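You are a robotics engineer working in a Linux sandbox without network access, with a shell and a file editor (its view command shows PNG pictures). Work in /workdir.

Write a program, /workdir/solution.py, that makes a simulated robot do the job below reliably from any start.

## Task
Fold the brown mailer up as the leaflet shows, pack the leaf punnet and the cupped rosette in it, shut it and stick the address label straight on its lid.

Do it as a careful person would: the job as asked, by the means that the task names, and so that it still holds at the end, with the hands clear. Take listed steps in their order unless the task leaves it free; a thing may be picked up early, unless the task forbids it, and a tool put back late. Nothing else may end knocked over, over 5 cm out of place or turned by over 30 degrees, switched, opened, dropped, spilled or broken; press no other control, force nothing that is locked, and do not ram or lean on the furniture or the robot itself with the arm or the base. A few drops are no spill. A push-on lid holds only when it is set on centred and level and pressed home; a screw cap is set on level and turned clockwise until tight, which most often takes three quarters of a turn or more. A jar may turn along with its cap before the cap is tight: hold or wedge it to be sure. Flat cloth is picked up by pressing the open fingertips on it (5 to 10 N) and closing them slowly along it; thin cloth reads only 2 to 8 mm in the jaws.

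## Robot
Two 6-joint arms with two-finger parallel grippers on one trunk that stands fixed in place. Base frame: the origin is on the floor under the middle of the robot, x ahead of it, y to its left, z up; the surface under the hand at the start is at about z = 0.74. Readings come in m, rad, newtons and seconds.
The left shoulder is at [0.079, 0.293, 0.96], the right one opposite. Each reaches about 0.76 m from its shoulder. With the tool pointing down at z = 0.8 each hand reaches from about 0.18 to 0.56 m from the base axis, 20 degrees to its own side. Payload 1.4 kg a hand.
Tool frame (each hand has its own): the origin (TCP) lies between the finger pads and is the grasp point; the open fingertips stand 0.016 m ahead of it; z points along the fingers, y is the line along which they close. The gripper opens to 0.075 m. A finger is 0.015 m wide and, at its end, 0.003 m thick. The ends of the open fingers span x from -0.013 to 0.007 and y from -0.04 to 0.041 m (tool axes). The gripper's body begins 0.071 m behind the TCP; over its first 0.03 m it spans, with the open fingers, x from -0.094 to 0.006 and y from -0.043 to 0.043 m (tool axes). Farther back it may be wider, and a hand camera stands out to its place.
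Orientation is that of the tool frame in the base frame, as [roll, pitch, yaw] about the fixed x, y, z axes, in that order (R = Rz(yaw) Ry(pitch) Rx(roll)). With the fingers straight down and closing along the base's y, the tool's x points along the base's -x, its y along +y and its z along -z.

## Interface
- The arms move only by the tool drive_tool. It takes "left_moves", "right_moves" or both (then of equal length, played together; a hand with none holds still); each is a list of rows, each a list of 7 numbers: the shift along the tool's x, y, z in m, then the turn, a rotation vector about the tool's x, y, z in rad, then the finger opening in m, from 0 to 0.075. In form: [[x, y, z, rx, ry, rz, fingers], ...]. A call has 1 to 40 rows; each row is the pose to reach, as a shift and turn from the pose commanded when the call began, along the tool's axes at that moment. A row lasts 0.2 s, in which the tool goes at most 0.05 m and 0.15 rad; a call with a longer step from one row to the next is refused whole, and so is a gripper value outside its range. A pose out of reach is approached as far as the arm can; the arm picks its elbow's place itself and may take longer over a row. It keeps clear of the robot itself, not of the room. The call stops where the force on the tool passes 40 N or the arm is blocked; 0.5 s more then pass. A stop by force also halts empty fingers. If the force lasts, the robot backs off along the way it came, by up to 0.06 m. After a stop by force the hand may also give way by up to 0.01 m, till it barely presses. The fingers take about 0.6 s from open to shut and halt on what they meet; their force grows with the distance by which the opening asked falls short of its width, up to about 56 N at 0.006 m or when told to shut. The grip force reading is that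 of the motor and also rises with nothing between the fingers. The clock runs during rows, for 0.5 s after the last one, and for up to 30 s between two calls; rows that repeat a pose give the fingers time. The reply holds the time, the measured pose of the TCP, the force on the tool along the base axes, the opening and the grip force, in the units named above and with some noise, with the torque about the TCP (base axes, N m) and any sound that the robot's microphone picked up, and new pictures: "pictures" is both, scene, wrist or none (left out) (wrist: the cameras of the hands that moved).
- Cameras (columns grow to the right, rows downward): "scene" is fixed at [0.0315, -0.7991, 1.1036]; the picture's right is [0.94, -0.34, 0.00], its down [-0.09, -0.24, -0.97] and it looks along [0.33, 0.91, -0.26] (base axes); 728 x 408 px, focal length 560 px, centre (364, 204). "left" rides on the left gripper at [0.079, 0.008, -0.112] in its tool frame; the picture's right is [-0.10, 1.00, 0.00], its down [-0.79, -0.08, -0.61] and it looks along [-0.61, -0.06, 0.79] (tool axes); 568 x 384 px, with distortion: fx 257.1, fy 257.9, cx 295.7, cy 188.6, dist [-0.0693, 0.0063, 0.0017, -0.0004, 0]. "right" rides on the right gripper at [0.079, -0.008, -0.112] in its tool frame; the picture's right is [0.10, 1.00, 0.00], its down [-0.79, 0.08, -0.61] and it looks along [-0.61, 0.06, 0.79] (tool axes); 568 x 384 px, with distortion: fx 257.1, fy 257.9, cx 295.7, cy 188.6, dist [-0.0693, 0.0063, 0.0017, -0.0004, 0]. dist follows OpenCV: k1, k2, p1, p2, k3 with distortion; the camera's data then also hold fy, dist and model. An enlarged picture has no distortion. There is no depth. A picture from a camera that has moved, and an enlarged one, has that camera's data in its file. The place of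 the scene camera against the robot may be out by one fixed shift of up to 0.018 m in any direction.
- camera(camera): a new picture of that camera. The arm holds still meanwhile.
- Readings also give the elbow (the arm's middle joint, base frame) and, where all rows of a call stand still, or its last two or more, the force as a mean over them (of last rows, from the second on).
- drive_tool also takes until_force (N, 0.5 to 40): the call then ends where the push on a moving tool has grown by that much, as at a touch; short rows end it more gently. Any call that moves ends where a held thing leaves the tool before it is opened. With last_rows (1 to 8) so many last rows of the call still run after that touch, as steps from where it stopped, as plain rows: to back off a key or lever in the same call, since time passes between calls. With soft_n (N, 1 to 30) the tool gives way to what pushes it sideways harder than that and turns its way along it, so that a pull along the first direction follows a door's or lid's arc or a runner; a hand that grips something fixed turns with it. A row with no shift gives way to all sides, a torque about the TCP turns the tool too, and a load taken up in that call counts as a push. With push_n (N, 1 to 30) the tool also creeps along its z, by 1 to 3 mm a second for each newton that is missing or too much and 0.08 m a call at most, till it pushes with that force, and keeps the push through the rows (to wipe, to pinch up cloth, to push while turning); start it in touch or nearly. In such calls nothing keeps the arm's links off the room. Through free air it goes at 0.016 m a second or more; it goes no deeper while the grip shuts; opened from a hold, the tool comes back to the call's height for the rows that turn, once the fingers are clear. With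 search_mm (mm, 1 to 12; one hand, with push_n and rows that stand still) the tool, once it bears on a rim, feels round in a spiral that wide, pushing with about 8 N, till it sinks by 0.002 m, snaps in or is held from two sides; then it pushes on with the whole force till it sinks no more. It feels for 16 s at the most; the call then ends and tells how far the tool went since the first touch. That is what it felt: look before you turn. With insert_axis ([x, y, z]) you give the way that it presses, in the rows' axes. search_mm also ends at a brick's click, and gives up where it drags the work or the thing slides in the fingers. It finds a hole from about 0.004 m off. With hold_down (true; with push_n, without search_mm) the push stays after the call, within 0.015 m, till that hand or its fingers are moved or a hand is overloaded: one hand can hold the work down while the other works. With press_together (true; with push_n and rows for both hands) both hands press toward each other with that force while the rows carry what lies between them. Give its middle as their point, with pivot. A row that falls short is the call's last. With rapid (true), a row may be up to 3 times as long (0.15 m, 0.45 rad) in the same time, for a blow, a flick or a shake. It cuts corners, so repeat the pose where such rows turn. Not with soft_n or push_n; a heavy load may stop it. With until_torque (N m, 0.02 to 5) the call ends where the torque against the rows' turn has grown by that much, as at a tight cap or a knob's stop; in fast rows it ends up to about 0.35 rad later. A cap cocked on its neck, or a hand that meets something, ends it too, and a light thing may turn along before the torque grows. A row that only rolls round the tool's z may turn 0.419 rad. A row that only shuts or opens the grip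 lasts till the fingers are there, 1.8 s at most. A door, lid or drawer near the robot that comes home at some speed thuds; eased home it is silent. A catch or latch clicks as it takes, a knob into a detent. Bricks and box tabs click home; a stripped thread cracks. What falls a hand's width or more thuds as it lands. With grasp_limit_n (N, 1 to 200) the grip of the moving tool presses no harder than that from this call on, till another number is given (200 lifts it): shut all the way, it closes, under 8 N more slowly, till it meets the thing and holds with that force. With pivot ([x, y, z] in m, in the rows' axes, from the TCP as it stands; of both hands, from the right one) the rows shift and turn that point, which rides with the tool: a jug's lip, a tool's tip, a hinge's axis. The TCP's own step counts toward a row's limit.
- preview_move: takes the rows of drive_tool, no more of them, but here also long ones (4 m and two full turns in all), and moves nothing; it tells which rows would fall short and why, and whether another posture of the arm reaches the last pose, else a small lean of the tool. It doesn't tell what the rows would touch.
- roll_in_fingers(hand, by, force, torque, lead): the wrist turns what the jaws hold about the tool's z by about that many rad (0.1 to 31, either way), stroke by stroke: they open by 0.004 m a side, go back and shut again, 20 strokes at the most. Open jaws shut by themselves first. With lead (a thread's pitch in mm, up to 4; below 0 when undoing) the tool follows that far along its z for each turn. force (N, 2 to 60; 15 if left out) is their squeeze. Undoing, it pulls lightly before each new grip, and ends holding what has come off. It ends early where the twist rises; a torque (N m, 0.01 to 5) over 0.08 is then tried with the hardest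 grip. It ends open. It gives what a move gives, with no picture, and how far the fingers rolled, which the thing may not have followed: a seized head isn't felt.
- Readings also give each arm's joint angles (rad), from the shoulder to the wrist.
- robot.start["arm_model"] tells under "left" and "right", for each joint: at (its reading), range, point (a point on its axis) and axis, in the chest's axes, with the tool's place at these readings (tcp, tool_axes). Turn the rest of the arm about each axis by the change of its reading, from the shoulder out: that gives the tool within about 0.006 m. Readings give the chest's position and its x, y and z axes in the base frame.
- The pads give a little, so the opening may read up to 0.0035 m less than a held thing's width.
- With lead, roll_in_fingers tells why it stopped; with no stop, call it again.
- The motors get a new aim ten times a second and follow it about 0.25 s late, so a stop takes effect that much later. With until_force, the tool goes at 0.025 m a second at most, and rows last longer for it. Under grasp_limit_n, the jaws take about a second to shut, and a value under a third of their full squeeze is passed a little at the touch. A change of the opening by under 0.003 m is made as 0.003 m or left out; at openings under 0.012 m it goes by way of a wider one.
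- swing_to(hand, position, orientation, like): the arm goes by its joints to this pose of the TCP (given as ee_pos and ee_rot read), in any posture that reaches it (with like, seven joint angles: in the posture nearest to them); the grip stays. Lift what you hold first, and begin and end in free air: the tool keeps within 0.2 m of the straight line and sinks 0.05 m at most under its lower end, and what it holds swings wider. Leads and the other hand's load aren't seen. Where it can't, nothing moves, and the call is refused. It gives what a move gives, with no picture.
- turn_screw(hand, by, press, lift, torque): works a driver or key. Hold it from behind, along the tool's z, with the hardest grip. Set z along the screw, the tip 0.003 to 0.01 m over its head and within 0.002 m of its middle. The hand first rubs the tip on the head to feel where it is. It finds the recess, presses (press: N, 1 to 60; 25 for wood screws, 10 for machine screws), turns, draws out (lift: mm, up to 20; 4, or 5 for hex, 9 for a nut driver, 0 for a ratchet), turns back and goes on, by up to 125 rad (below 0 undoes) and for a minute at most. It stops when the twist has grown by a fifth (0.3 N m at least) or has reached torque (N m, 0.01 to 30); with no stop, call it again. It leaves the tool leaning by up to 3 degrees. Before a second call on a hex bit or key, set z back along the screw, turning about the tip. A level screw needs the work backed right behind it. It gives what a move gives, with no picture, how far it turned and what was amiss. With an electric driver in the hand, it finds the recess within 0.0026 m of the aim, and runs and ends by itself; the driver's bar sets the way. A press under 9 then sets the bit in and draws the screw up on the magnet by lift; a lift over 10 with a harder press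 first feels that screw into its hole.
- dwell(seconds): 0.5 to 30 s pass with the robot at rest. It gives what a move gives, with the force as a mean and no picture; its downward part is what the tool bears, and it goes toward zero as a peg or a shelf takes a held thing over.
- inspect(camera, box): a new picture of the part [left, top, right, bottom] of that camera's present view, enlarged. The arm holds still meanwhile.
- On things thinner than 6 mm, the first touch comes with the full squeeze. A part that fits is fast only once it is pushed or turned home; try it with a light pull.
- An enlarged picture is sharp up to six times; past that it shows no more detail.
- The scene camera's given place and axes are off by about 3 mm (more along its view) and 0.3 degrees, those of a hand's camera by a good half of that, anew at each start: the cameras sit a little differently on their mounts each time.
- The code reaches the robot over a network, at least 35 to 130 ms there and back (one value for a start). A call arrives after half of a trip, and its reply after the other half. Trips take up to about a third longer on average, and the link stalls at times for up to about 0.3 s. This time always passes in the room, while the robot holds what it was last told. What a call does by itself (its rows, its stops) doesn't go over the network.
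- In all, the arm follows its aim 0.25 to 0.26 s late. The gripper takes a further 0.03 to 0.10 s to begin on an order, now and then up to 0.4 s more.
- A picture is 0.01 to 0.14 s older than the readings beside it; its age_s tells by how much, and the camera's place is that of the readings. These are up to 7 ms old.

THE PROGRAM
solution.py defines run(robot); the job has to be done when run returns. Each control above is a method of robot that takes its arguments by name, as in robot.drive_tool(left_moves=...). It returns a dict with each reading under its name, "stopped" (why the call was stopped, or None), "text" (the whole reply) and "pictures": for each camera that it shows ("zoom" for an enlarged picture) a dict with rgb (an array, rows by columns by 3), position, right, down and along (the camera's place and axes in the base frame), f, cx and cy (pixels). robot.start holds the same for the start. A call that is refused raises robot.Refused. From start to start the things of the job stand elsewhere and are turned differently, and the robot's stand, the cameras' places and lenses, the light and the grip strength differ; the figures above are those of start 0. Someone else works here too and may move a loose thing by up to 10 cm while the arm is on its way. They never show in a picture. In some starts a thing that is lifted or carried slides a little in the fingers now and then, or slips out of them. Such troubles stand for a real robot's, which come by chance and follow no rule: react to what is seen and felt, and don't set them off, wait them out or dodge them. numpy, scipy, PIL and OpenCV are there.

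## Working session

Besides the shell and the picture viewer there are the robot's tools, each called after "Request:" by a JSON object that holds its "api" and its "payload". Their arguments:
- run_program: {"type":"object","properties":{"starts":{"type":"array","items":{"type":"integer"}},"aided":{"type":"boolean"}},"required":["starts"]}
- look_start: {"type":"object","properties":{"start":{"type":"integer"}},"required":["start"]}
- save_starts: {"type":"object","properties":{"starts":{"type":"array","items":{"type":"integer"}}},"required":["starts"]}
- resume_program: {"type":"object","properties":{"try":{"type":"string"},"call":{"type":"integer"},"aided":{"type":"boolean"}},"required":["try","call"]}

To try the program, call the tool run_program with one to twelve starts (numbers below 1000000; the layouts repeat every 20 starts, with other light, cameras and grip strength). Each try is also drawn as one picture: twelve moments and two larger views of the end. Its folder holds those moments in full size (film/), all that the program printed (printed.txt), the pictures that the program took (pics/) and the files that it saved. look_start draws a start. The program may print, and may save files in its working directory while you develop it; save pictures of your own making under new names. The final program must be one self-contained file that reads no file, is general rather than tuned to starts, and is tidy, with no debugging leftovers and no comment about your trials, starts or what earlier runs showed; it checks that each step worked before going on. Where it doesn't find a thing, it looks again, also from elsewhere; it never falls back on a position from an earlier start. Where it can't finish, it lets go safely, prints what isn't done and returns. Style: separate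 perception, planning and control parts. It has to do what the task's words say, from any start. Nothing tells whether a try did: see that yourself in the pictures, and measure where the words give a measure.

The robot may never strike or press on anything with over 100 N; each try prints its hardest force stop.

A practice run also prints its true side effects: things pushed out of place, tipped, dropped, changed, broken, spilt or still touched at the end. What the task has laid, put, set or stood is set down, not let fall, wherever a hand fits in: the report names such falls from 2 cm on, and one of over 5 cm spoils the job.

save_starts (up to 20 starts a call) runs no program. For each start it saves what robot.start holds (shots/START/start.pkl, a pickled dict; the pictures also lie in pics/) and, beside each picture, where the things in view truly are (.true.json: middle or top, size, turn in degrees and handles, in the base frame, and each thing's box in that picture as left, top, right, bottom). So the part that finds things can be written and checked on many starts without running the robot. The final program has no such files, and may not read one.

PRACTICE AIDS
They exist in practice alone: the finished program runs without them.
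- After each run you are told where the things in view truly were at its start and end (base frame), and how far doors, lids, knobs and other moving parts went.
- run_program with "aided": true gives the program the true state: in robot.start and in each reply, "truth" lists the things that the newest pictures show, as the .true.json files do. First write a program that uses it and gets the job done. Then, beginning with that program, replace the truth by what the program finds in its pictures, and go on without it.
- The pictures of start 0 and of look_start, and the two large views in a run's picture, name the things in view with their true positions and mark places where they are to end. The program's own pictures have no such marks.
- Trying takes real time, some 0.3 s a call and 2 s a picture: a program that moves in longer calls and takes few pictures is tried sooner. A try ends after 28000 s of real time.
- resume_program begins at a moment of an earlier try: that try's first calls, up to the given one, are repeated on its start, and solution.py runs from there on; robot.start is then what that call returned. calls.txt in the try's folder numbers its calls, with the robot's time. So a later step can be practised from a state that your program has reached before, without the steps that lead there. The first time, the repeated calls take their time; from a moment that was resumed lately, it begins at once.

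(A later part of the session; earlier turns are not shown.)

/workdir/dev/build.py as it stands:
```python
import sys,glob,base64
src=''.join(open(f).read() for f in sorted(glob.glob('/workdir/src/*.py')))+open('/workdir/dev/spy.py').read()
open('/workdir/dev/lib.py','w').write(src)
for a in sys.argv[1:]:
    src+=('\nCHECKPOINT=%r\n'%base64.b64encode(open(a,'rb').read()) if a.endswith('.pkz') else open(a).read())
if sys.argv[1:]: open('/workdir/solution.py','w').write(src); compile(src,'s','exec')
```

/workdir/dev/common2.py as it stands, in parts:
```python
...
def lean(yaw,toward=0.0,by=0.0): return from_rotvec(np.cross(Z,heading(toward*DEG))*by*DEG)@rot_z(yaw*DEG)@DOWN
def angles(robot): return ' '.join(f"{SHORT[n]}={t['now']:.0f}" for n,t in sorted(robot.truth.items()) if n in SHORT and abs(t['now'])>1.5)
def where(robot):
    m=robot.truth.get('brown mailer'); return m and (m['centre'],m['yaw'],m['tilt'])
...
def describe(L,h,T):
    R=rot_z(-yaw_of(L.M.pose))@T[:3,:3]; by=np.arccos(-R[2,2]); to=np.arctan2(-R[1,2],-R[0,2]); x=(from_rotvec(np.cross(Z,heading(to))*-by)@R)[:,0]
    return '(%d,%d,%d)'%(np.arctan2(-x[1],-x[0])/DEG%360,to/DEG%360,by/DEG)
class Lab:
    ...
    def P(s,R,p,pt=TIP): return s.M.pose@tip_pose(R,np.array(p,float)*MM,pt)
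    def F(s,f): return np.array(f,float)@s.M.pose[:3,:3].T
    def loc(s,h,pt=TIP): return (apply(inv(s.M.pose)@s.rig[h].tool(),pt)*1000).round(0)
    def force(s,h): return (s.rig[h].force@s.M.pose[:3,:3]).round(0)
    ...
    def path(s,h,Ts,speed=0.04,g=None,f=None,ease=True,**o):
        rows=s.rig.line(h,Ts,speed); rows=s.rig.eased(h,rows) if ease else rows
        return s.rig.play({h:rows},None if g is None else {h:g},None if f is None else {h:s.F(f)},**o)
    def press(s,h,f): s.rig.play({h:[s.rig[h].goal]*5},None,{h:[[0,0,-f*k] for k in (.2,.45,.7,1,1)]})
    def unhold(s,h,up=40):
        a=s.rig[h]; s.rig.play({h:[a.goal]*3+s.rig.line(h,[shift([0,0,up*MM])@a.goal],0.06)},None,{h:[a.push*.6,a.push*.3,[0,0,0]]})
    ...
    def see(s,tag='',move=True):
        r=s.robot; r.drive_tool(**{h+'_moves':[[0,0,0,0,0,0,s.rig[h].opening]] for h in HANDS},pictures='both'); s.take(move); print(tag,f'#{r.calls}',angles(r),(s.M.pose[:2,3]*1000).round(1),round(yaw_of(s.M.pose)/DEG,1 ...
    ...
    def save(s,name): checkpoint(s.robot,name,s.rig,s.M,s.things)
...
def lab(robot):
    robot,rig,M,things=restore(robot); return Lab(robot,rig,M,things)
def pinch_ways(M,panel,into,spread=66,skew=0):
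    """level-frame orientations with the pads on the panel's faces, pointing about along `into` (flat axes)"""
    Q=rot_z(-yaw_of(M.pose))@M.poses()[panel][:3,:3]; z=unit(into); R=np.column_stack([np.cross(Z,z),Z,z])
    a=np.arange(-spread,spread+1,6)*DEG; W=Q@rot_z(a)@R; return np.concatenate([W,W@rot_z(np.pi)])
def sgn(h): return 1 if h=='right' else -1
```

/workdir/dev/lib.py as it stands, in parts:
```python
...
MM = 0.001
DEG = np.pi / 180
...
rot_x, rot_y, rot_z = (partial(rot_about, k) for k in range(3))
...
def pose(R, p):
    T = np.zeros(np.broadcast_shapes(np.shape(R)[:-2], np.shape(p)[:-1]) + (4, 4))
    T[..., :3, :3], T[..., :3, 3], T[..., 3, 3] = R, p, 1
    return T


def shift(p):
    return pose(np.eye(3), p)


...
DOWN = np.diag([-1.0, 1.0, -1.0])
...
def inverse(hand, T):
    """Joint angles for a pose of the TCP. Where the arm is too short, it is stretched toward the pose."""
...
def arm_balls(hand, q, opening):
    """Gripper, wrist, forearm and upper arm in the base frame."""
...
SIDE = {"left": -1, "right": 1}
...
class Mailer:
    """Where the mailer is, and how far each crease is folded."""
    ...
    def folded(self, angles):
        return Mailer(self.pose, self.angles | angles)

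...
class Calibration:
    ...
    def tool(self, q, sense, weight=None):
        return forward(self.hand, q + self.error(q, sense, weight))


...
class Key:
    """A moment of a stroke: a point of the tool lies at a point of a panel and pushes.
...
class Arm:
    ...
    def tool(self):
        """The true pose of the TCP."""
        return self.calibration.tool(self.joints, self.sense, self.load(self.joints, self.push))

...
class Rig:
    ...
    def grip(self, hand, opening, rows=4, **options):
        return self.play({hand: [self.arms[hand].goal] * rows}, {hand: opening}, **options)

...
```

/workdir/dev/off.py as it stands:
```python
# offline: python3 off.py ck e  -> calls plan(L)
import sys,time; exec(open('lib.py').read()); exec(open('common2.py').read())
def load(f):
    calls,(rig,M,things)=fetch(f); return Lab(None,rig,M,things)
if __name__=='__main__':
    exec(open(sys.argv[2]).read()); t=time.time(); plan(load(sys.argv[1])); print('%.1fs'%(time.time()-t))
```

Request:
{"api": "resume_program", "payload": {"try": "043_start1", "call": 170, "aided": true}}

```text
start 1: the program ran to its end; ended at 437 s after 10 calls; force stops 0; side effects: post box front is still touched; picture: runs/044_start1/film.png
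truly, at the start (base frame, m): brown mailer middle [0.282, -0.097, 0.741], turned -84.0 degrees; leaf punnet middle [0.357, 0.23, 0.76], turned -59.0 degrees; brown mailer inside top [0.286, -0.096, 0.743], turned -84.0 degrees; cupped rosette middle [0.442, 0.282, 0.763], turned -59.0 degrees; address label middle [0.419, -0.427, 0.815], turned -106.0 degrees; brown mailer right back ear middle [0.371, -0.189, 0.741], turned to 0.0 degrees (shut 90.0, open 0.0); brown mailer right outer wall middle [0.294, -0.211, 0.741], turned to -0.0 degrees (shut 90.0, open 0.0); brown mailer left inner wall middle [0.264, 0.086, 0.741], turned to -0.0 degrees (shut 90.0, open 0.0); brown mailer right wall top middle [0.298, -0.246, 0.741], turned to -0.0 degrees (shut 90.0, open 0.0); brown mailer left wall top middle [0.267, 0.052, 0.741], turned to -0.0 degrees (shut 90.0, open 0.0); brown mailer back wall middle [0.363, -0.088, 0.741], turned to -0.0 degrees (shut 90.0, open 0.0); brown mailer right inner wall middle [0.301, -0.28, 0.741], turned to -0.0 degrees (shut 90.0, open 0.0); brown mailer right lid wing middle [0.45, -0.175, 0.741], turned to 0.0 degrees (shut 90.0, open 0.0); brown mailer left outer wall middle [0.271, 0.018, 0.741], turned to -0.0 degrees (shut 90.0, open 0.0); brown mailer left back ear middle [0.351, 0.012, 0.741], turned to 0.0 degrees (shut 90.0, open 0.0); brown mailer right front ear middle [0.214, -0.206, 0.741], turned to -0.0 degrees (shut 90.0, open 0.0)
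truly, at the end (base frame, m): brown mailer middle [0.352, -0.036, 0.742], turned -76.0 degrees; leaf punnet middle [0.357, 0.231, 0.76], turned -59.0 degrees; brown mailer inside top [0.356, -0.035, 0.743], turned -76.0 degrees; cupped rosette middle [0.443, 0.282, 0.763], turned -59.0 degrees; address label middle [0.419, -0.427, 0.815], turned -106.0 degrees; brown mailer right inner wall middle [0.375, -0.122, 0.81], turned to 66.5 degrees (shut 90.0, open 0.0); brown mailer front wall middle [0.306, -0.048, 0.773], turned to 91.3 degrees (shut 90.0, open 0.0); brown mailer left front ear middle [0.28, 0.05, 0.772], turned to 0.5 degrees (shut 90.0, open 0.0); brown mailer right wall top middle [0.382, -0.151, 0.797], turned to 39.7 degrees (shut 90.0, open 0.0); brown mailer right back ear middle [0.415, -0.105, 0.778], turned to 83.5 degrees (shut 90.0, open 0.0); brown mailer right front ear middle [0.346, -0.121, 0.771], turned to 88.5 degrees (shut 90.0, open 0.0); brown mailer right outer wall middle [0.378, -0.134, 0.768], turned to 55.7 degrees (shut 90.0, open 0.0); brown mailer left outer wall middle [0.324, 0.075, 0.744], turned to 3.1 degrees (shut 90.0, open 0.0); brown mailer right lid wing middle [0.471, -0.103, 0.84], turned to -1.4 degrees (shut 90.0, open 0.0); brown mailer back wall middle [0.413, -0.02, 0.77], turned to 64.1 degrees (shut 90.0, open 0.0); brown mailer lid middle [0.447, -0.012, 0.841], turned to -1.0 degrees (shut 90.0, open 0.0)
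truly, parts that move: brown mailer right back ear turns from 90 (shut) to 0 (open) degrees: 0 at the start, 0 to 116.1 on the way, 83.5 at the end; brown mailer right outer wall turns from 90 (shut) to 0 (open) degrees: -0 at the start, -0 to 91 on the way, 55.7 at the end; brown mailer left inner wall turns from 90 (shut) to 0 (open) degrees: -0 at the start, -0 to 0.3 on the way, 0.3 at the end; brown mailer right wall top turns from 90 (shut) to 0 (open) degrees: -0 at the start, -0 to 42.7 on the way, 39.7 at the end; brown mailer left wall top turns from 90 (shut) to 0 (open) degrees: -0 at the start, -0 to 6.5 on the way, 6.5 at the end; brown mailer back wall turns from 90 (shut) to 0 (open) degrees: -0 at the start, -0 to 65.8 on the way, 64.1 at the end; brown mailer right inner wall turns from 90 (shut) to 0 (open) degrees: -0 at the start, -0 to 102.9 on the way, 66.5 at the end; brown mailer right lid wing turns from 90 (shut) to 0 (open) degrees: 0 at the start, -1.4 to 0 on the way, -1.4 at the end
start #171 B=59 F=92 rbe=79 rfe=88 ri=60 ro=49 rt=38 [350.8 -35. ] -74.3 2
[-33. -51.  13.]
 plan 51.8 51 rows (75,327,14) (75,327,14) (95,189,12) (145,145,6) (131,128,2) (105,180,0) {'lid': 0.9, 'right top': 3.5, 'right inner': 4.7, 'other arm': 5.6}
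   [46. -1. 62.] [42.  0. 60.] [ 1. -3.  5.] 0 B=60 F=92 lo=3 rbe=98 rfe=89 ri=72 ro=78 rt=43 ([0.351, -0.034, 0.744], -75.0, 1)
   [35.  0. 51.] [55.  0. 24.] [-2. -1. 14.] 0 B=65 F=92 lo=3 rbe=116 rfe=103 ri=79 ro=91 rt=36 ([0.351, -0.034, 0.743], -75.0, 1)
   [36. -0. 50.] [67.  0. 17.] [-5. -3. 18.] 0 B=65 F=92 lo=3 lt=4 rbe=116 rfe=107 ri=80 ro=91 rt=35 ([0.351, -0.034, 0.743], -75.0, 1)
   [34. -3. 48.] [74.  0. 14.] [-11.  -4.  19.] 0 B=65 F=91 lo=3 lt=6 rbe=112 rfe=98 ri=95 ro=91 rt=23 ([0.351, -0.034, 0.742], -75.0, 0)
   [34. -4. 48.] [74.  0. 14.] [-12.  -4.  18.] 0 B=66 F=91 lo=3 lt=6 rbe=110 rfe=94 ri=97 ro=90 rt=22 ([0.351, -0.034, 0.742], -75.0, 0)
   [38. -5. 48.] [74.  0. 14.] [-16.  -4.  20.] 0 B=65 F=91 lo=3 lt=6 rbe=104 rfe=91 ri=103 ro=87 rt=18 ([0.352, -0.034, 0.742], -75.0, 0)
off #180 B=64 F=91 lo=3 rbe=84 rfe=88 ri=66 ro=56 rt=40 [352.4 -35.8] -75.8 0
checkpoint off call 180
```

```bash
cd /workdir && cat > dev/e19.py <<'E'
def take_front(M,h):
    s=sgn(h); p=(s*48,-82,0); F=lambda a:M.folded({'front':a*DEG}); a=M.angles['front']/DEG
    def W(a):
        W=pinch_ways(F(a),'front',(0,1,0),48); return W[(W[:,0,2]*s<-0.6)]
    return [Key(F(a),'front',(s*70,-135,0),opening=50,ways=W(a)),Key(F(a),'front',p,opening=50,ways=W(a),rows=8),Key(F(a),'front',p,opening=0,ways=W(a),rows=6,stop=True),
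        Key(F(90),'front',p,push=(0,4,0),opening=0,ways=W(90),rows=5),Key(F(90),'front',p,push=(0,20,0),opening=0,ways=W(90),rows=3,stop=True)]
def earfold(M,side,wall,top=172):
    n=f'{side} {wall} ear'; s=SIDE[side]; t=1 if wall=='back' else -1; hh=12 if wall=='back' else 28; r=36 if wall=='back' else 30
    K=lambda a,r,w,Q=0,hh=hh,**o:Key(M.folded({n:a*DEG}),n,(s*(80+r),t*(49+hh),w),(0,0,Q),**o)
    a0=M.angles[n]/DEG
    return [K(a0,50,-22,hh=hh+25),K(a0,r,-8)]+[K(a,r,-2,1.2) for a in np.linspace(a0+15,top,7)]+[K(top,r,-2,1.5,rows=2,stop=True),K(135,r,-3),K(100,r,-5),K(90,r+2,-16),K(90,40,-30,hh=hh+45)]
def sidefold(M,side):
    s=SIDE[side]
    def K(o,t,i,r=47,v=0,w=-3,Q=0,d=0,**k):
        return Key(M.folded({side+' outer':o*DEG,side+' top':t*DEG,side+' inner':i*DEG}),side+' inner',(s*(153.1+r),v,w),(s*d,0,Q),**k)
    start=[K(12,0,0,r=80,v=-28,w=-24),K(12,0,0,v=-28,w=-20,stop=True)]
    rest=[K(35,0,0,v=-20,w=-10,Q=1.5),K(60,0,0,v=-10,w=-4,r=44,Q=1.5),K(91,0,0,r=42,Q=2),K(91,30,0,r=42,Q=3.5),K(91,55,10,r=44,Q=3,d=1),K(91,70,25,r=46,Q=3,d=1,stop=True),
      K(91,72,55,r=48,Q=2,d=1,stop=True),K(90,75,85,r=48,Q=2,d=.5,stop=True),K(90,85,95,r=50,Q=3,d=1,rows=3,stop=True),K(90,85,95,r=50,Q=7,d=3,rows=3,stop=True),K(90,85,95,r=50,Q=11,d=6,rows=3,stop=True)]
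    return start,rest,[K(90,85,95,r=45,w=-15),K(90,85,95,r=-20,w=-15)]
def plan(L):
    S=L.plan('left',take_front(L.M,'left')); T=S.rows[-1][0]; o=arm_balls('left',inverse('left',T),.003); L.M.angles['front']=np.pi/2
    L.plan('right',earfold(L.M,'right','back'),o); L.M.angles['right back ear']=1.57; L.plan('right',earfold(L.M,'right','front'),o); L.M.angles['right front ear']=1.57
    L.plan('right',sum(sidefold(L.M,'right'),[]),o)
def part(S,a,b):
    S=copy.copy(S); S.rows=S.rows[a:b]; return S
def run(robot):
    L=lab(robot); L.see('start')
    L.run(L.plan('left',take_front(L.M,'left'))); T0=L.rig['left'].goal; L.unhold('left',15); L.path('left',[T0]); L.press('left',20); L.see('pinched'); L.M.angles['front']=np.pi/2; L.save('pinched')
    for w in ('back','front'):
        L.run(L.plan('right',earfold(L.M,'right',w))); L.M.angles[f'right {w} ear']=1.5; L.see('ear'); L.save(w)
    S=L.plan('right',sum(sidefold(L.M,'right'),[])); n=[j+1 for j,(T,k) in enumerate(S.rows) if k.stop]
    L.unhold('left',30); L.M.angles['right outer']=12*DEG
    L.run(part(S,0,n[0])); L.path('left',[T0]); L.press('left',20); L.see('down'); L.save('under')
    L.run(part(S,n[0],n[-1]),False); L.save('pushed'); print(describe(L,'right',L.rig['right'].tool())); L.run(part(S,n[-1],None),False); L.see('end'); L.save('side')
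E
cd dev && python3 off.py ../runs/035_start1/ck_folded.pkz e19.py; cd ..; python3 dev/build.py runs/035_start1/ck_folded.pkz dev/common2.py dev/e19.py
```

```text
 plan 341.0 25 rows (346,211,51) (346,211,51) (346,211,51) (346,211,51) (356,190,42) (0,180,42) {'front': 2.3, 'left front ear': 0.9, 'plinth': 116.1}
 plan 3.9 40 rows (29,342,46) (29,355,39) (20,347,24) (15,322,42) (14,315,28) (14,315,28) {'right back ear': 0.9}
 plan 2.3 37 rows (14,347,24) (15,340,28) (29,347,24) (29,27,36) (29,40,26) (29,20,18) {}
 plan 26.0 63 rows (344,257,47) (347,287,60) (11,307,50) (65,297,34) (90,230,29) (105,262,25) {'table': 0.8, 'right inner': 2.6, 'label': 1.7, 'other arm': 4.2}
4.5s
```

```bash
cd /workdir && python3 - <<'E'
s=open('dev/e19.py').read()
s='''def take_front(M,h):
    s=sgn(h); a=M.angles['front']; v=-49-(64*np.cos(a)+33/np.tan(a))/2; p=np.array((s*48,v,33))
    W=pinch_ways(M.folded({'front':np.pi/2}),'front',(0,1,0),48); W=W[(W[:,0,2]*s<-0.6)]
    N=Mailer(M.pose@shift([0,(v+49)*MM,0]),M.angles|{'front':np.pi/2}); q=(s*48,-49,33)
    return [Key(M,'base',p+[s*20,0,50],opening=56,ways=W),Key(M,'base',p,opening=56,ways=W,rows=8),Key(N,'base',q,opening=0,ways=W,rows=8,stop=True),Key(N,'base',q,push=(0,0,-20),opening=0,ways=W,rows=4,stop=True)]
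'''+s[s.index('def earfold'):]
open('dev/e19.py','w').write(s)
E
cd dev && python3 off.py ../runs/035_start1/ck_folded.pkz e19.py; cd ..; python3 dev/build.py runs/035_start1/ck_folded.pkz dev/common2.py dev/e19.py
```

```text
 plan 7.1 21 rows (0,180,42) (0,180,42) (0,180,42) (0,180,42) (0,180,42) (0,180,42) {'front': 2.3, 'left front ear': 0.9}
 plan 3.6 39 rows (29,342,46) (29,355,39) (10,347,24) (0,315,28) (360,315,28) (360,315,28) {'right back ear': 0.9}
 plan 2.3 37 rows (14,347,24) (15,340,28) (29,347,24) (29,27,36) (29,40,26) (29,20,18) {}
 plan 19.3 64 rows (344,257,47) (347,287,60) (13,308,50) (65,297,34) (90,230,29) (75,250,35) {'table': 0.8, 'right inner': 2.6, 'label': 1.7, 'other arm': 2.0}
5.6s
```

Request:
{"api": "resume_program", "payload": {"try": "035_start1", "call": 131, "aided": true}}

```text
start 1: the program ran to its end; ended at 419 s after 31 calls; force stops 0; side effects: post box front is still touched; post box right inner is still touched; picture: runs/045_start1/film.png
truly, at the start (base frame, m): brown mailer middle [0.282, -0.097, 0.741], turned -84.0 degrees; leaf punnet middle [0.357, 0.23, 0.76], turned -59.0 degrees; brown mailer inside top [0.286, -0.096, 0.743], turned -84.0 degrees; cupped rosette middle [0.442, 0.282, 0.763], turned -59.0 degrees; address label middle [0.419, -0.427, 0.815], turned -106.0 degrees; brown mailer right back ear middle [0.371, -0.189, 0.741], turned to 0.0 degrees (shut 90.0, open 0.0); brown mailer right outer wall middle [0.294, -0.211, 0.741], turned to -0.0 degrees (shut 90.0, open 0.0); brown mailer left inner wall middle [0.264, 0.086, 0.741], turned to -0.0 degrees (shut 90.0, open 0.0); brown mailer right wall top middle [0.298, -0.246, 0.741], turned to -0.0 degrees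 (shut 90.0, open 0.0); brown mailer left wall top middle [0.267, 0.052, 0.741], turned to -0.0 degrees (shut 90.0, open 0.0); brown mailer back wall middle [0.363, -0.088, 0.741], turned to -0.0 degrees (shut 90.0, open 0.0); brown mailer right inner wall middle [0.301, -0.28, 0.741], turned to -0.0 degrees (shut 90.0, open 0.0); brown mailer right lid wing middle [0.45, -0.175, 0.741], turned to 0.0 degrees (shut 90.0, open 0.0); brown mailer left outer wall middle [0.271, 0.018, 0.741], turned to -0.0 degrees (shut 90.0, open 0.0); brown mailer left back ear middle [0.351, 0.012, 0.741], turned to 0.0 degrees (shut 90.0, open 0.0); brown mailer right front ear middle [0.214, -0.206, 0.741], turned to -0.0 degrees (shut 90.0, open 0.0)
truly, at the end (base frame, m): brown mailer middle [0.357, -0.096, 0.742], turned -74.0 degrees; leaf punnet middle [0.357, 0.231, 0.76], turned -59.0 degrees; brown mailer inside top [0.361, -0.095, 0.743], turned -74.0 degrees; address label middle [0.419, -0.427, 0.815], turned -106.0 degrees; brown mailer right inner wall middle [0.381, -0.18, 0.81], turned to 49.6 degrees (shut 90.0, open 0.0); brown mailer left front ear middle [0.281, -0.012, 0.771], turned to 0.7 degrees (shut 90.0, open 0.0); brown mailer front wall middle [0.308, -0.11, 0.773], turned to 86.3 degrees (shut 90.0, open 0.0); brown mailer right back ear middle [0.424, -0.163, 0.778], turned to 83.1 degrees (shut 90.0, open 0.0); brown mailer right wall top middle [0.39, -0.209, 0.796], turned to 56.1 degrees (shut 90.0, open 0.0); brown mailer right front ear middle [0.351, -0.182, 0.773], turned to 87.9 degrees (shut 90.0, open 0.0); brown mailer right outer wall middle [0.385, -0.193, 0.767], turned to 55.0 degrees (shut 90.0, open 0.0); brown mailer right lid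 wing middle [0.484, -0.158, 0.836], turned to 1.3 degrees (shut 90.0, open 0.0); brown mailer left outer wall middle [0.326, 0.015, 0.742], turned to 0.5 degrees (shut 90.0, open 0.0); brown mailer back wall middle [0.42, -0.078, 0.769], turned to 59.8 degrees (shut 90.0, open 0.0); brown mailer lid middle [0.459, -0.067, 0.836], turned to -1.8 degrees (shut 90.0, open 0.0); brown mailer left wall top middle [0.316, 0.048, 0.742], turned to -0.3 degrees (shut 90.0, open 0.0)
truly, parts that move: brown mailer right back ear turns from 90 (shut) to 0 (open) degrees: 0 at the start, -6.7 to 172 on the way, 83.1 at the end; brown mailer right outer wall turns from 90 (shut) to 0 (open) degrees: -0 at the start, -0 to 89.2 on the way, 55 at the end; brown mailer left inner wall turns from 90 (shut) to 0 (open) degrees: -0 at the start, -0 to 0.3 on the way, 0.3 at the end; brown mailer right wall top turns from 90 (shut) to 0 (open) degrees: -0 at the start, -0 to 91.3 on the way, 56.1 at the end; brown mailer left wall top turns from 90 (shut) to 0 (open) degrees: -0 at the start, -0.3 to -0 on the way, -0.3 at the end; brown mailer back wall turns from 90 (shut) to 0 (open) degrees: -0 at the start, -0 to 76.1 on the way, 59.8 at the end; brown mailer right inner wall turns from 90 (shut) to 0 (open) degrees: -0 at the start, -0 to 80.7 on the way, 49.6 at the end; brown mailer right lid wing turns from 90 (shut) to 0 (open) degrees: 0 at the start, 0 to 1.4 on the way, 1.3 at the end
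start #132 B=74 F=56 lbe=-7 [370.7 -87.2] -74.2 0
 plan 7.1 21 rows (0,180,42) (0,180,42) (0,180,42) (0,180,42) (0,180,42) (0,180,42) {'front': 2.3, 'left front ear': 0.9}
   [-37. -72.  51.] [-48. -78.  33.] [-2.  0.  1.] 8 B=72 F=61 lbe=-7 ([0.379, -0.087, 0.741], -74.0, 0)
   [-36. -77.  48.] [-48. -78.  33.] [-0. -3. 17.] 9 B=72 F=52 lbe=-7 ([0.379, -0.087, 0.742], -74.0, 0)
pinched #139 B=71 F=84 lbe=-7 [362.9 -93.3] -73.0 0
checkpoint pinched call 139
 plan 3.6 39 rows (29,342,46) (29,355,39) (19,347,24) (0,335,34) (0,347,24) (0,347,24) {'right back ear': 0.9}
   [45. 39. 10.] [45. 46. 14.] [ 2. -2.  4.] 0 B=61 F=83 rbe=172 ([0.363, -0.093, 0.741], -73.0, 0)
ear #143 B=59 F=83 rbe=91 [363.  -93.5] -72.9 0
checkpoint back call 143
 plan 1.8 36 rows (14,315,28) (14,315,28) (44,335,34) (45,20,18) (45,20,18) (45,20,18) {}
   [ 48. -47.  27.] [ 51. -46.  29.] [-0. -2.  1.] 0 B=59 F=82 lbe=-7 rbe=91 rfe=172 ([0.363, -0.093, 0.742], -73.0, 0)
ear #147 B=59 F=82 rbe=91 rfe=90 [363.3 -93.4] -73.0 0
checkpoint front call 147
 plan 12.2 65 rows (344,257,47) (333,287,60) (22,307,51) (82,345,21) (135,190,13) (135,180,0) {'table': 0.8, 'right inner': 2.3}
   [213. -28.   1.] [202. -28.   5.] [ 1. -1.  1.] 0 B=60 F=75 lbe=-6 rfe=90 ro=2 ([0.354, -0.089, 0.753], -73.0, 12)
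down #154 B=60 F=87 lbe=-6 rfe=90 ri=3 ro=5 rt=3 [354.2 -88.7] -72.4 0
checkpoint under call 154
   [32. 11. 61.] [37.  7. 63.] [-1. -1.  2.] 0 B=60 F=87 rbe=91 rfe=90 ri=12 ro=89 rt=87 ([0.354, -0.088, 0.741], -73.0, 0)
   [38.  3. 36.] [43.  7. 38.] [-1.  3.  0.] 0 B=60 F=87 rbe=88 rfe=89 ri=47 ro=87 rt=86 ([0.354, -0.088, 0.741], -73.0, 0)
   [57.  4. 19.] [65.  7. 21.] [-2. -5.  1.] 0 B=60 F=87 rbe=90 rfe=89 ri=72 ro=89 rt=91 ([0.354, -0.088, 0.741], -73.0, 0)
   [56.  2. 15.] [81.  6. 14.] [-8. -2.  6.] 0 B=60 F=87 L=-2 rbe=90 rfe=89 ri=73 ro=89 rt=91 ([0.354, -0.088, 0.741], -73.0, 0)
   [58.  2. 14.] [81.  6. 14.] [-13.  -1.  10.] 0 B=60 F=87 lo=2 L=-2 rbe=90 rfe=89 ri=73 ro=89 rt=91 ([0.355, -0.09, 0.741], -73.0, 0)
   [66. -0. 13.] [81.  6. 14.] [-12.  -2.  10.] 0 B=60 F=87 lo=2 L=-2 rbe=90 rfe=89 ri=81 ro=89 rt=86 ([0.357, -0.096, 0.741], -74.0, 0)
checkpoint pushed call 160
(135,186,10)
end #162 B=60 F=86 L=-2 rbe=83 rfe=88 ri=50 ro=55 rt=56 [357.  -95.8] -74.0 0
checkpoint side call 162
```

```bash
cd /workdir && cat >> dev/e19.py <<'E'
def run(robot):
    L=lab(robot); L.see('start'); R=lean(100,180,22)
    for p,f in (((62,5,18),(2,0,1)),((66,5,20),(3,0,2)),((72,5,22),(4,0,3)),((74,5,20),(7,0,2)),((74,5,14),(7,0,-2)),((74,5,12),(7,0,-6))):
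        L.path('right',[L.P(R,p)],f=f,pictures='both'); print(L.loc('right'),L.force('right'),angles(L.robot),where(L.robot))
    L.save('pushed'); L.path('right',[L.P(R,(60,5,20)),L.P(R,(50,5,80))],f=(0,0,0)); L.see('end'); L.save('side')
E
python3 dev/build.py runs/045_start1/ck_pushed.pkz dev/common2.py dev/e19.py
```

```text
(no output)
```

Request:
{"api": "resume_program", "payload": {"try": "045_start1", "call": 160, "aided": true}}

```text
start 1: the program ran to its end; ended at 431 s after 9 calls; force stops 0; side effects: post box front is still touched; picture: runs/046_start1/film.png
truly, at the start (base frame, m): brown mailer middle [0.282, -0.097, 0.741], turned -84.0 degrees; leaf punnet middle [0.357, 0.23, 0.76], turned -59.0 degrees; brown mailer inside top [0.286, -0.096, 0.743], turned -84.0 degrees; cupped rosette middle [0.442, 0.282, 0.763], turned -59.0 degrees; address label middle [0.419, -0.427, 0.815], turned -106.0 degrees; brown mailer right back ear middle [0.371, -0.189, 0.741], turned to 0.0 degrees (shut 90.0, open 0.0); brown mailer right outer wall middle [0.294, -0.211, 0.741], turned to -0.0 degrees (shut 90.0, open 0.0); brown mailer left inner wall middle [0.264, 0.086, 0.741], turned to -0.0 degrees (shut 90.0, open 0.0); brown mailer right wall top middle [0.298, -0.246, 0.741], turned to -0.0 degrees (shut 90.0, open 0.0); brown mailer left wall top middle [0.267, 0.052, 0.741], turned to -0.0 degrees (shut 90.0, open 0.0); brown mailer back wall middle [0.363, -0.088, 0.741], turned to -0.0 degrees (shut 90.0, open 0.0); brown mailer right inner wall middle [0.301, -0.28, 0.741], turned to -0.0 degrees (shut 90.0, open 0.0); brown mailer right lid wing middle [0.45, -0.175, 0.741], turned to 0.0 degrees (shut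 90.0, open 0.0); brown mailer left outer wall middle [0.271, 0.018, 0.741], turned to -0.0 degrees (shut 90.0, open 0.0); brown mailer left back ear middle [0.351, 0.012, 0.741], turned to 0.0 degrees (shut 90.0, open 0.0); brown mailer right front ear middle [0.214, -0.206, 0.741], turned to -0.0 degrees (shut 90.0, open 0.0)
truly, at the end (base frame, m): brown mailer middle [0.357, -0.095, 0.742], turned -74.0 degrees; leaf punnet middle [0.357, 0.231, 0.76], turned -59.0 degrees; brown mailer inside top [0.361, -0.094, 0.743], turned -74.0 degrees; address label middle [0.419, -0.427, 0.815], turned -106.0 degrees; brown mailer right inner wall middle [0.383, -0.185, 0.808], turned to 56.0 degrees (shut 90.0, open 0.0); brown mailer left front ear middle [0.28, -0.012, 0.771], turned to 0.7 degrees (shut 90.0, open 0.0); brown mailer front wall middle [0.308, -0.109, 0.773], turned to 86.0 degrees (shut 90.0, open 0.0); brown mailer right back ear middle [0.427, -0.164, 0.778], turned to 75.3 degrees (shut 90.0, open 0.0); brown mailer right front ear middle [0.351, -0.181, 0.773], turned to 87.1 degrees (shut 90.0, open 0.0); brown mailer right wall top middle [0.391, -0.213, 0.794], turned to 51.7 degrees (shut 90.0, open 0.0); brown mailer right outer wall middle [0.386, -0.195, 0.766], turned to 50.6 degrees (shut 90.0, open 0.0); brown mailer back wall middle [0.421, -0.077, 0.768], turned to 57.1 degrees (shut 90.0, open 0.0); brown mailer left outer wall middle [0.325, 0.015, 0.742], turned to 0.7 degrees (shut 90.0, open 0.0); brown mailer lid middle [0.463, -0.065, 0.833], turned to -1.9 degrees (shut 90.0, open 0.0); brown mailer right lid wing middle [0.489, -0.156, 0.833], turned to 1.3 degrees (shut 90.0, open 0.0); brown mailer left wall top middle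 [0.316, 0.049, 0.742], turned to -0.3 degrees (shut 90.0, open 0.0)
truly, parts that move: brown mailer right back ear turns from 90 (shut) to 0 (open) degrees: 0 at the start, -6.7 to 172 on the way, 75.3 at the end; brown mailer right outer wall turns from 90 (shut) to 0 (open) degrees: -0 at the start, -0 to 89.2 on the way, 50.6 at the end; brown mailer left inner wall turns from 90 (shut) to 0 (open) degrees: -0 at the start, -0 to 0.3 on the way, 0.3 at the end; brown mailer right wall top turns from 90 (shut) to 0 (open) degrees: -0 at the start, -0 to 91.3 on the way, 51.7 at the end; brown mailer left wall top turns from 90 (shut) to 0 (open) degrees: -0 at the start, -0.3 to -0 on the way, -0.3 at the end; brown mailer back wall turns from 90 (shut) to 0 (open) degrees: -0 at the start, -0 to 74.3 on the way, 57.1 at the end; brown mailer right inner wall turns from 90 (shut) to 0 (open) degrees: -0 at the start, -0 to 96.4 on the way, 56 at the end; brown mailer right lid wing turns from 90 (shut) to 0 (open) degrees: 0 at the start, 0 to 1.4 on the way, 1.3 at the end
start #161 B=60 F=87 lo=2 L=-2 rbe=90 rfe=89 ri=82 ro=89 rt=84 [357.  -95.8] -74.0 0
[62. -4. 20.] [-1. -5.  2.] B=57 F=86 lbe=-6 rbe=89 rfe=89 ri=85 ro=89 rt=81 ([0.357, -0.095, 0.741], -74.0, 0)
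[63. -4. 22.] [-7.  1. -2.] B=58 F=86 lbe=-6 rbe=90 rfe=89 ri=90 ro=89 rt=79 ([0.357, -0.095, 0.741], -74.0, 0)
[65. -2. 25.] [-9.  1. -2.] B=58 F=86 L=-2 rbe=90 rfe=89 ri=93 ro=89 rt=78 ([0.357, -0.095, 0.741], -74.0, 0)
[65. -2. 24.] [-14.   0.   6.] B=58 F=86 L=-2 rbe=90 rfe=89 ri=94 ro=89 rt=77 ([0.357, -0.095, 0.741], -74.0, 0)
[65. -1. 21.] [-11.  -2.   9.] B=57 F=86 lo=2 L=-2 rbe=90 rfe=89 ri=95 ro=89 rt=76 ([0.357, -0.095, 0.741], -74.0, 0)
[65.  0. 18.] [-10.  -4.  11.] B=56 F=86 lbe=-6 lo=2 rbe=90 rfe=89 ri=96 ro=89 rt=75 ([0.357, -0.095, 0.741], -74.0, 0)
checkpoint pushed call 167
end #169 B=57 F=86 L=-2 rbe=75 rfe=87 ri=56 ro=51 rt=52 [357.  -95.3] -74.0 0
checkpoint side call 169
```

```bash
cd /workdir && cat > dev/e20.py <<'E'
def straddle_ways(s):
    a=np.arange(-48,49,6)*DEG; b=np.arange(-12,13,6)*DEG
    return (rot_x(a)[:,None]@rot_y(b)@rot_z(np.pi/2)@DOWN).reshape(-1,3,3)
def sidefold(M,side):
    s=SIDE[side]
    def K(o,t,i,r=47,v=0,w=-3,Q=0,d=0,g=0,**k):
        if g: k|=dict(ways=straddle_ways(s),tool=(0,s*g/2,0))
        return Key(M.folded({side+' outer':o*DEG,side+' top':t*DEG,side+' inner':i*DEG}),side+' inner',(s*(153.1+r),v,w),(s*d,0,Q),opening=g,**k)
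    start=[K(12,0,0,r=80,v=-28,w=-24),K(12,0,0,v=-28,w=-20,stop=True)]
    rest=[K(35,0,0,v=-20,w=-10,Q=1.5),K(60,0,0,v=-10,w=-4,r=42,Q=1.5),K(91,0,0,r=38,Q=2),K(91,20,0,r=38,Q=3,g=1),K(91,30,0,r=39,Q=3,g=66,rows=12,stop=True),K(91,55,10,r=42,Q=3,d=1,g=66),K(91,70,25,r=45,Q=3,d=1,g=66,stop=True),
      K(91,72,55,r=48,Q=2,d=1,g=60,stop=True),K(90,75,80,r=49,Q=2,d=.5,g=36,rows=5,stop=True),K(90,85,88,r=50,Q=0,w=-1.5,g=16,rows=5,stop=True)]
    return start,rest
def part(S,a,b):
    S=copy.copy(S); S.rows=S.rows[a:b]; return S
def plan(L): return L.plan('right',sum(sidefold(L.M,'right'),[]))
def run(robot):
    L=lab(robot); S=plan(L); n=[j+1 for j,(T,k) in enumerate(S.rows) if k.stop]
    L.run(part(S,n[0],None),False); L.save('pushed')
    for g in (10,6,0):
        L.rig.grip('right',g*MM); L.see('g%d'%g); print(L.loc('right'),L.force('right'),L.rig['right'].width,L.rig.reply['right_grip_force'])
    L.rig.grip('right',0.03); L.see('open'); L.unhold('right',70); L.see('up'); L.save('open')
E
cd dev; python3 off.py ../runs/045_start1/ck_under.pkz e20.py; cd ..; python3 dev/build.py runs/045_start1/ck_under.pkz dev/common2.py dev/e20.py
```

```text
 plan 12.0 65 rows (315,282,32) (319,312,48) (37,317,29) (91,298,20) (90,288,18) (90,288,18) {'table': 1.7, 'right top': 0.7, 'right inner': 2.8, 'label': 2.0}
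0.9s
```

Request:
{"api": "resume_program", "payload": {"try": "045_start1", "call": 154, "aided": true}}

```text
start 1: the program ran to its end; ended at 436 s after 16 calls; force stops 0; side effects: post box front is still touched; picture: runs/047_start1/film.png
truly, at the start (base frame, m): brown mailer middle [0.282, -0.097, 0.741], turned -84.0 degrees; leaf punnet middle [0.357, 0.23, 0.76], turned -59.0 degrees; brown mailer inside top [0.286, -0.096, 0.743], turned -84.0 degrees; cupped rosette middle [0.442, 0.282, 0.763], turned -59.0 degrees; address label middle [0.419, -0.427, 0.815], turned -106.0 degrees; brown mailer right back ear middle [0.371, -0.189, 0.741], turned to 0.0 degrees (shut 90.0, open 0.0); brown mailer right outer wall middle [0.294, -0.211, 0.741], turned to -0.0 degrees (shut 90.0, open 0.0); brown mailer left inner wall middle [0.264, 0.086, 0.741], turned to -0.0 degrees (shut 90.0, open 0.0); brown mailer right wall top middle [0.298, -0.246, 0.741], turned to -0.0 degrees (shut 90.0, open 0.0); brown mailer left wall top middle [0.267, 0.052, 0.741], turned to -0.0 degrees (shut 90.0, open 0.0); brown mailer back wall middle [0.363, -0.088, 0.741], turned to -0.0 degrees (shut 90.0, open 0.0); brown mailer right inner wall middle [0.301, -0.28, 0.741], turned to -0.0 degrees (shut 90.0, open 0.0); brown mailer right lid wing middle [0.45, -0.175, 0.741], turned to 0.0 degrees (shut 90.0, open 0.0); brown mailer left outer wall middle [0.271, 0.018, 0.741], turned to -0.0 degrees (shut 90.0, open 0.0); brown mailer left back ear middle [0.351, 0.012, 0.741], turned to 0.0 degrees (shut 90.0, open 0.0); brown mailer right front ear middle [0.214, -0.206, 0.741], turned to -0.0 degrees (shut 90.0, open 0.0)
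truly, at the end (base frame, m): brown mailer middle [0.355, -0.09, 0.743], turned -73.0 degrees; leaf punnet middle [0.357, 0.231, 0.76], turned -59.0 degrees; brown mailer inside top [0.359, -0.089, 0.744], turned -73.0 degrees; cupped rosette middle [0.443, 0.282, 0.763], turned -59.0 degrees; address label middle [0.419, -0.427, 0.815], turned -106.0 degrees; brown mailer right wall top middle [0.379, -0.167, 0.806], turned to 73.9 degrees (shut 90.0, open 0.0); brown mailer left front ear middle [0.277, -0.009, 0.774], turned to 0.7 degrees (shut 90.0, open 0.0); brown mailer front wall middle [0.307, -0.105, 0.774], turned to 87.4 degrees (shut 90.0, open 0.0); brown mailer right inner wall middle [0.378, -0.163, 0.776], turned to 105.2 degrees (shut 90.0, open 0.0); brown mailer right outer wall middle [0.38, -0.17, 0.773], turned to 89.7 degrees (shut 90.0, open 0.0); brown mailer right front ear middle [0.351, -0.175, 0.772], turned to 89.4 degrees (shut 90.0, open 0.0); brown mailer right back ear middle [0.422, -0.153, 0.778], turned to 89.3 degrees (shut 90.0, open 0.0); brown mailer left outer wall middle [0.321, 0.02, 0.745], turned to 0.6 degrees (shut 90.0, open 0.0); brown mailer right lid wing middle [0.482, -0.151, 0.837], turned to 1.3 degrees (shut 90.0, open 0.0); brown mailer back wall middle [0.417, -0.071, 0.77], turned to 60.4 degrees (shut 90.0, open 0.0); brown mailer left wall top middle [0.31, 0.053, 0.745], turned to -0.3 degrees (shut 90.0, open 0.0)
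truly, parts that move: brown mailer right back ear turns from 90 (shut) to 0 (open) degrees: 0 at the start, -6.7 to 172 on the way, 89.3 at the end; brown mailer right outer wall turns from 90 (shut) to 0 (open) degrees: -0 at the start, -0 to 90.4 on the way, 89.7 at the end; brown mailer left inner wall turns from 90 (shut) to 0 (open) degrees: -0 at the start, -0 to 0.3 on the way, 0.3 at the end; brown mailer right wall top turns from 90 (shut) to 0 (open) degrees: -0 at the start, -0 to 92.3 on the way, 73.9 at the end; brown mailer left wall top turns from 90 (shut) to 0 (open) degrees: -0 at the start, -0.3 to -0 on the way, -0.3 at the end; brown mailer back wall turns from 90 (shut) to 0 (open) degrees: -0 at the start, -0 to 74.3 on the way, 60.4 at the end; brown mailer right inner wall turns from 90 (shut) to 0 (open) degrees: -0 at the start, -0 to 108.5 on the way, 105.2 at the end; brown mailer right lid wing turns from 90 (shut) to 0 (open) degrees: 0 at the start, 0 to 1.4 on the way, 1.3 at the end
 plan 12.0 65 rows (315,282,32) (319,312,48) (37,317,29) (91,298,20) (90,288,18) (90,288,18) {'table': 1.7, 'right top': 0.7, 'right inner': 2.8, 'label': 2.0}
   [ 47.  -2. 104.] [ 61.   0. 104.] [-1.  1.  2.] 66 B=60 F=88 rbe=91 rfe=90 ri=13 ro=90 rt=34 ([0.354, -0.088, 0.741], -73.0, 0)
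   [29. -4. 60.] [31.  0. 63.] [1. 0. 3.] 66 B=60 F=88 rbe=91 rfe=90 ri=12 ro=90 rt=88 ([0.354, -0.088, 0.742], -73.0, 0)
   [36. -5. 35.] [36.  0. 38.] [-1. -0.  4.] 60 B=60 F=88 rbe=91 rfe=90 ri=38 ro=90 rt=92 ([0.354, -0.088, 0.741], -73.0, 0)
   [54. -5. 20.] [53.  0. 22.] [-1. -0.  3.] 37 B=60 F=88 rbe=89 rfe=89 ri=64 ro=89 rt=92 ([0.354, -0.088, 0.741], -73.0, 0)
  !! 160 stopped in row 5 (right hand): the held thing left the tool; the commanded pose is now the measured one []
   [70. -4. 12.] [69.  0. 14.] [-1. -0. -1.] 16 B=60 F=88 rbe=89 rfe=89 ri=108 ro=90 rt=70 ([0.354, -0.088, 0.741], -73.0, 0)
checkpoint pushed call 160
g10 #162 B=60 F=88 rbe=89 rfe=89 ri=108 ro=90 rt=70 [354.1 -88.6] -72.8 0
[78. -3. 11.] [-2. -1.  0.] 0.0115 18.3
g6 #164 B=60 F=88 rbe=89 rfe=89 ri=108 ro=90 rt=70 [354.  -88.6] -72.6 0
[78. -3. 11.] [-2. -0.  0.] 0.0112 17.6
g0 #166 B=60 F=88 rbe=89 rfe=89 ri=108 ro=90 rt=73 [355.  -89.7] -72.5 1
[79. -3. 11.] [-4. -1.  2.] 0.009 53.8
open #168 B=60 F=87 rbe=89 rfe=89 ri=106 ro=90 rt=73 [355.  -89.8] -72.5 1
up #170 B=60 F=87 rbe=89 rfe=89 ri=105 ro=90 rt=74 [355.  -89.8] -72.5 1
checkpoint open call 170
```

```bash
cd /workdir && grep -v "^left\|^right_[emjc]\|^chest\|^right joints\|^time" runs/047_start1/log.txt | sed -n '12,40p' | cut -c1-220
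ls runs/047_start1/pics | tail -6
```

```text
right_grip_force: 0.1
#159 drive_tool {'right_moves': 5, 'pictures': 'both'}
right_grip_width: 0.0366
right_grip_force: 0.7
#160 drive_tool {'right_moves': 5, 'pictures': 'both'}
right_grip_width: 0.0155
right_grip_force: 0.0
stopped in row 5 (right hand): the held thing left the tool; the commanded pose is now the measured one
#161 drive_tool {'right_moves': 4}
right_grip_width: 0.0115
right_grip_force: 18.3
#162 drive_tool {'left_moves': 1, 'right_moves': 1, 'pictures': 'both'}
right_grip_width: 0.0112
right_grip_force: 18.2
#163 drive_tool {'right_moves': 4}
right_grip_width: 0.0112
right_grip_force: 17.6
#164 drive_tool {'left_moves': 1, 'right_moves': 1, 'pictures': 'both'}
right_grip_width: 0.0112
right_grip_force: 17.8
#165 drive_tool {'right_moves': 4}
right_grip_width: 0.009
right_grip_force: 53.8
#166 drive_tool {'left_moves': 1, 'right_moves': 1, 'pictures': 'both'}
right_grip_width: 0.009
right_grip_force: 54.0
#167 drive_tool {'right_moves': 4}
right_grip_width: 0.0301
right_grip_force: 0.1
226_left.json
226_left.png
226_right.json
226_right.png
226_scene.json
226_scene.png
```

View /workdir/runs/047_start1/film.png

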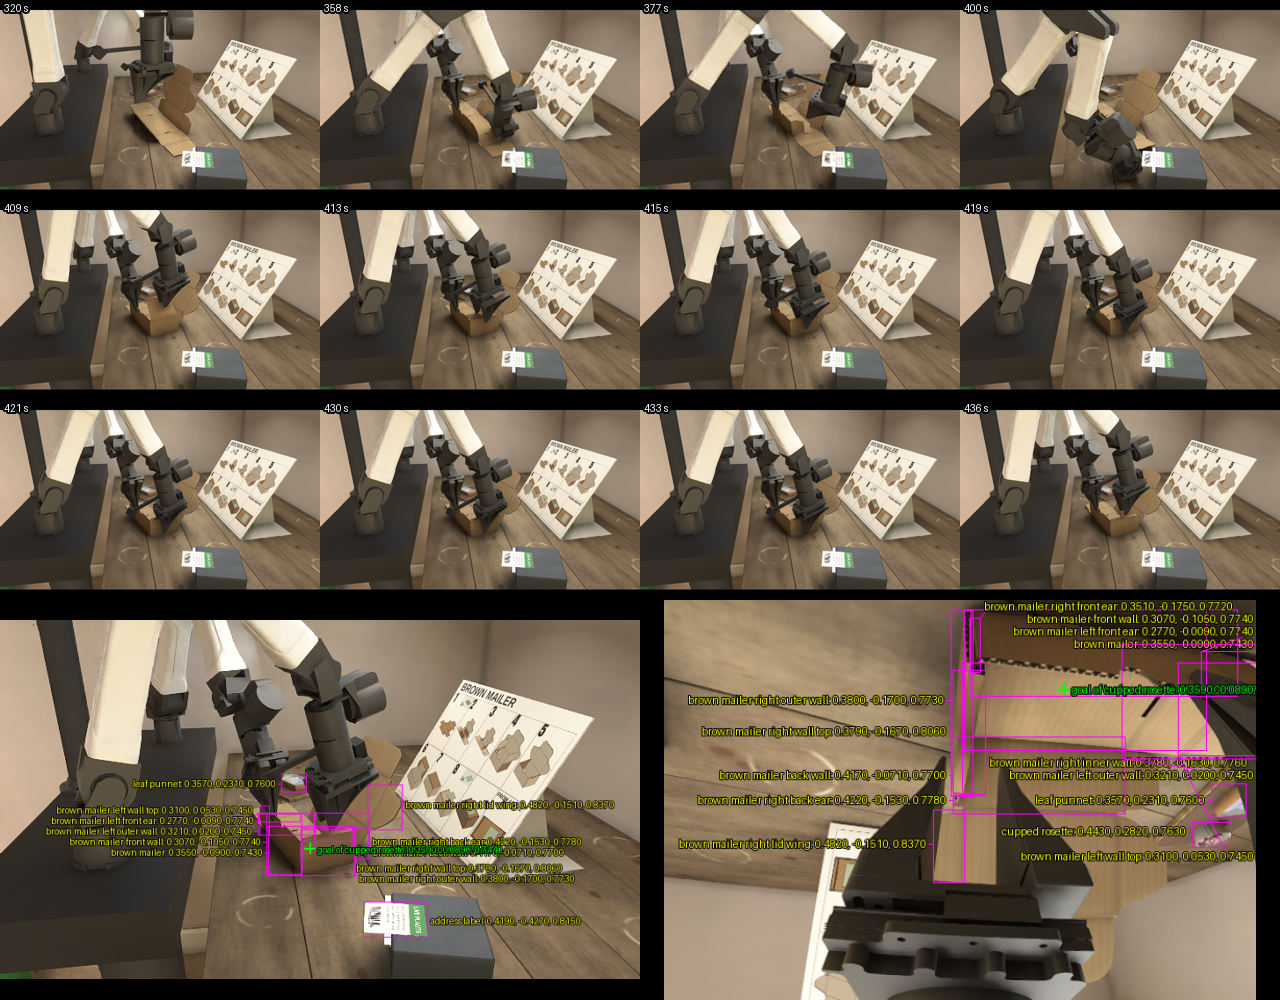

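```bash
cd /workdir && cat > dev/e21.py <<'E'
def run(robot):
    L=lab(robot); R=lean(90,0,10)
    L.path('right',[L.P(R,(80,0,95))],g=0); L.path('right',[L.P(R,(80,0,66))],g=0); L.see('on')
    for f in (6,14,25):
        L.press('right',f); L.see('p%d'%f); print(L.loc('right'),L.force('right'))
    L.unhold('right'); L.see('pressed'); L.save('pressed')
    B=L.rig['left']; L.press('left',0); L.rig.grip('left',0.05); L.see('let go'); L.unhold('left',70); L.see('free'); L.save('free')
E
python3 dev/build.py runs/047_start1/ck_open.pkz dev/common2.py dev/e21.py
```

```text
(no output)
```

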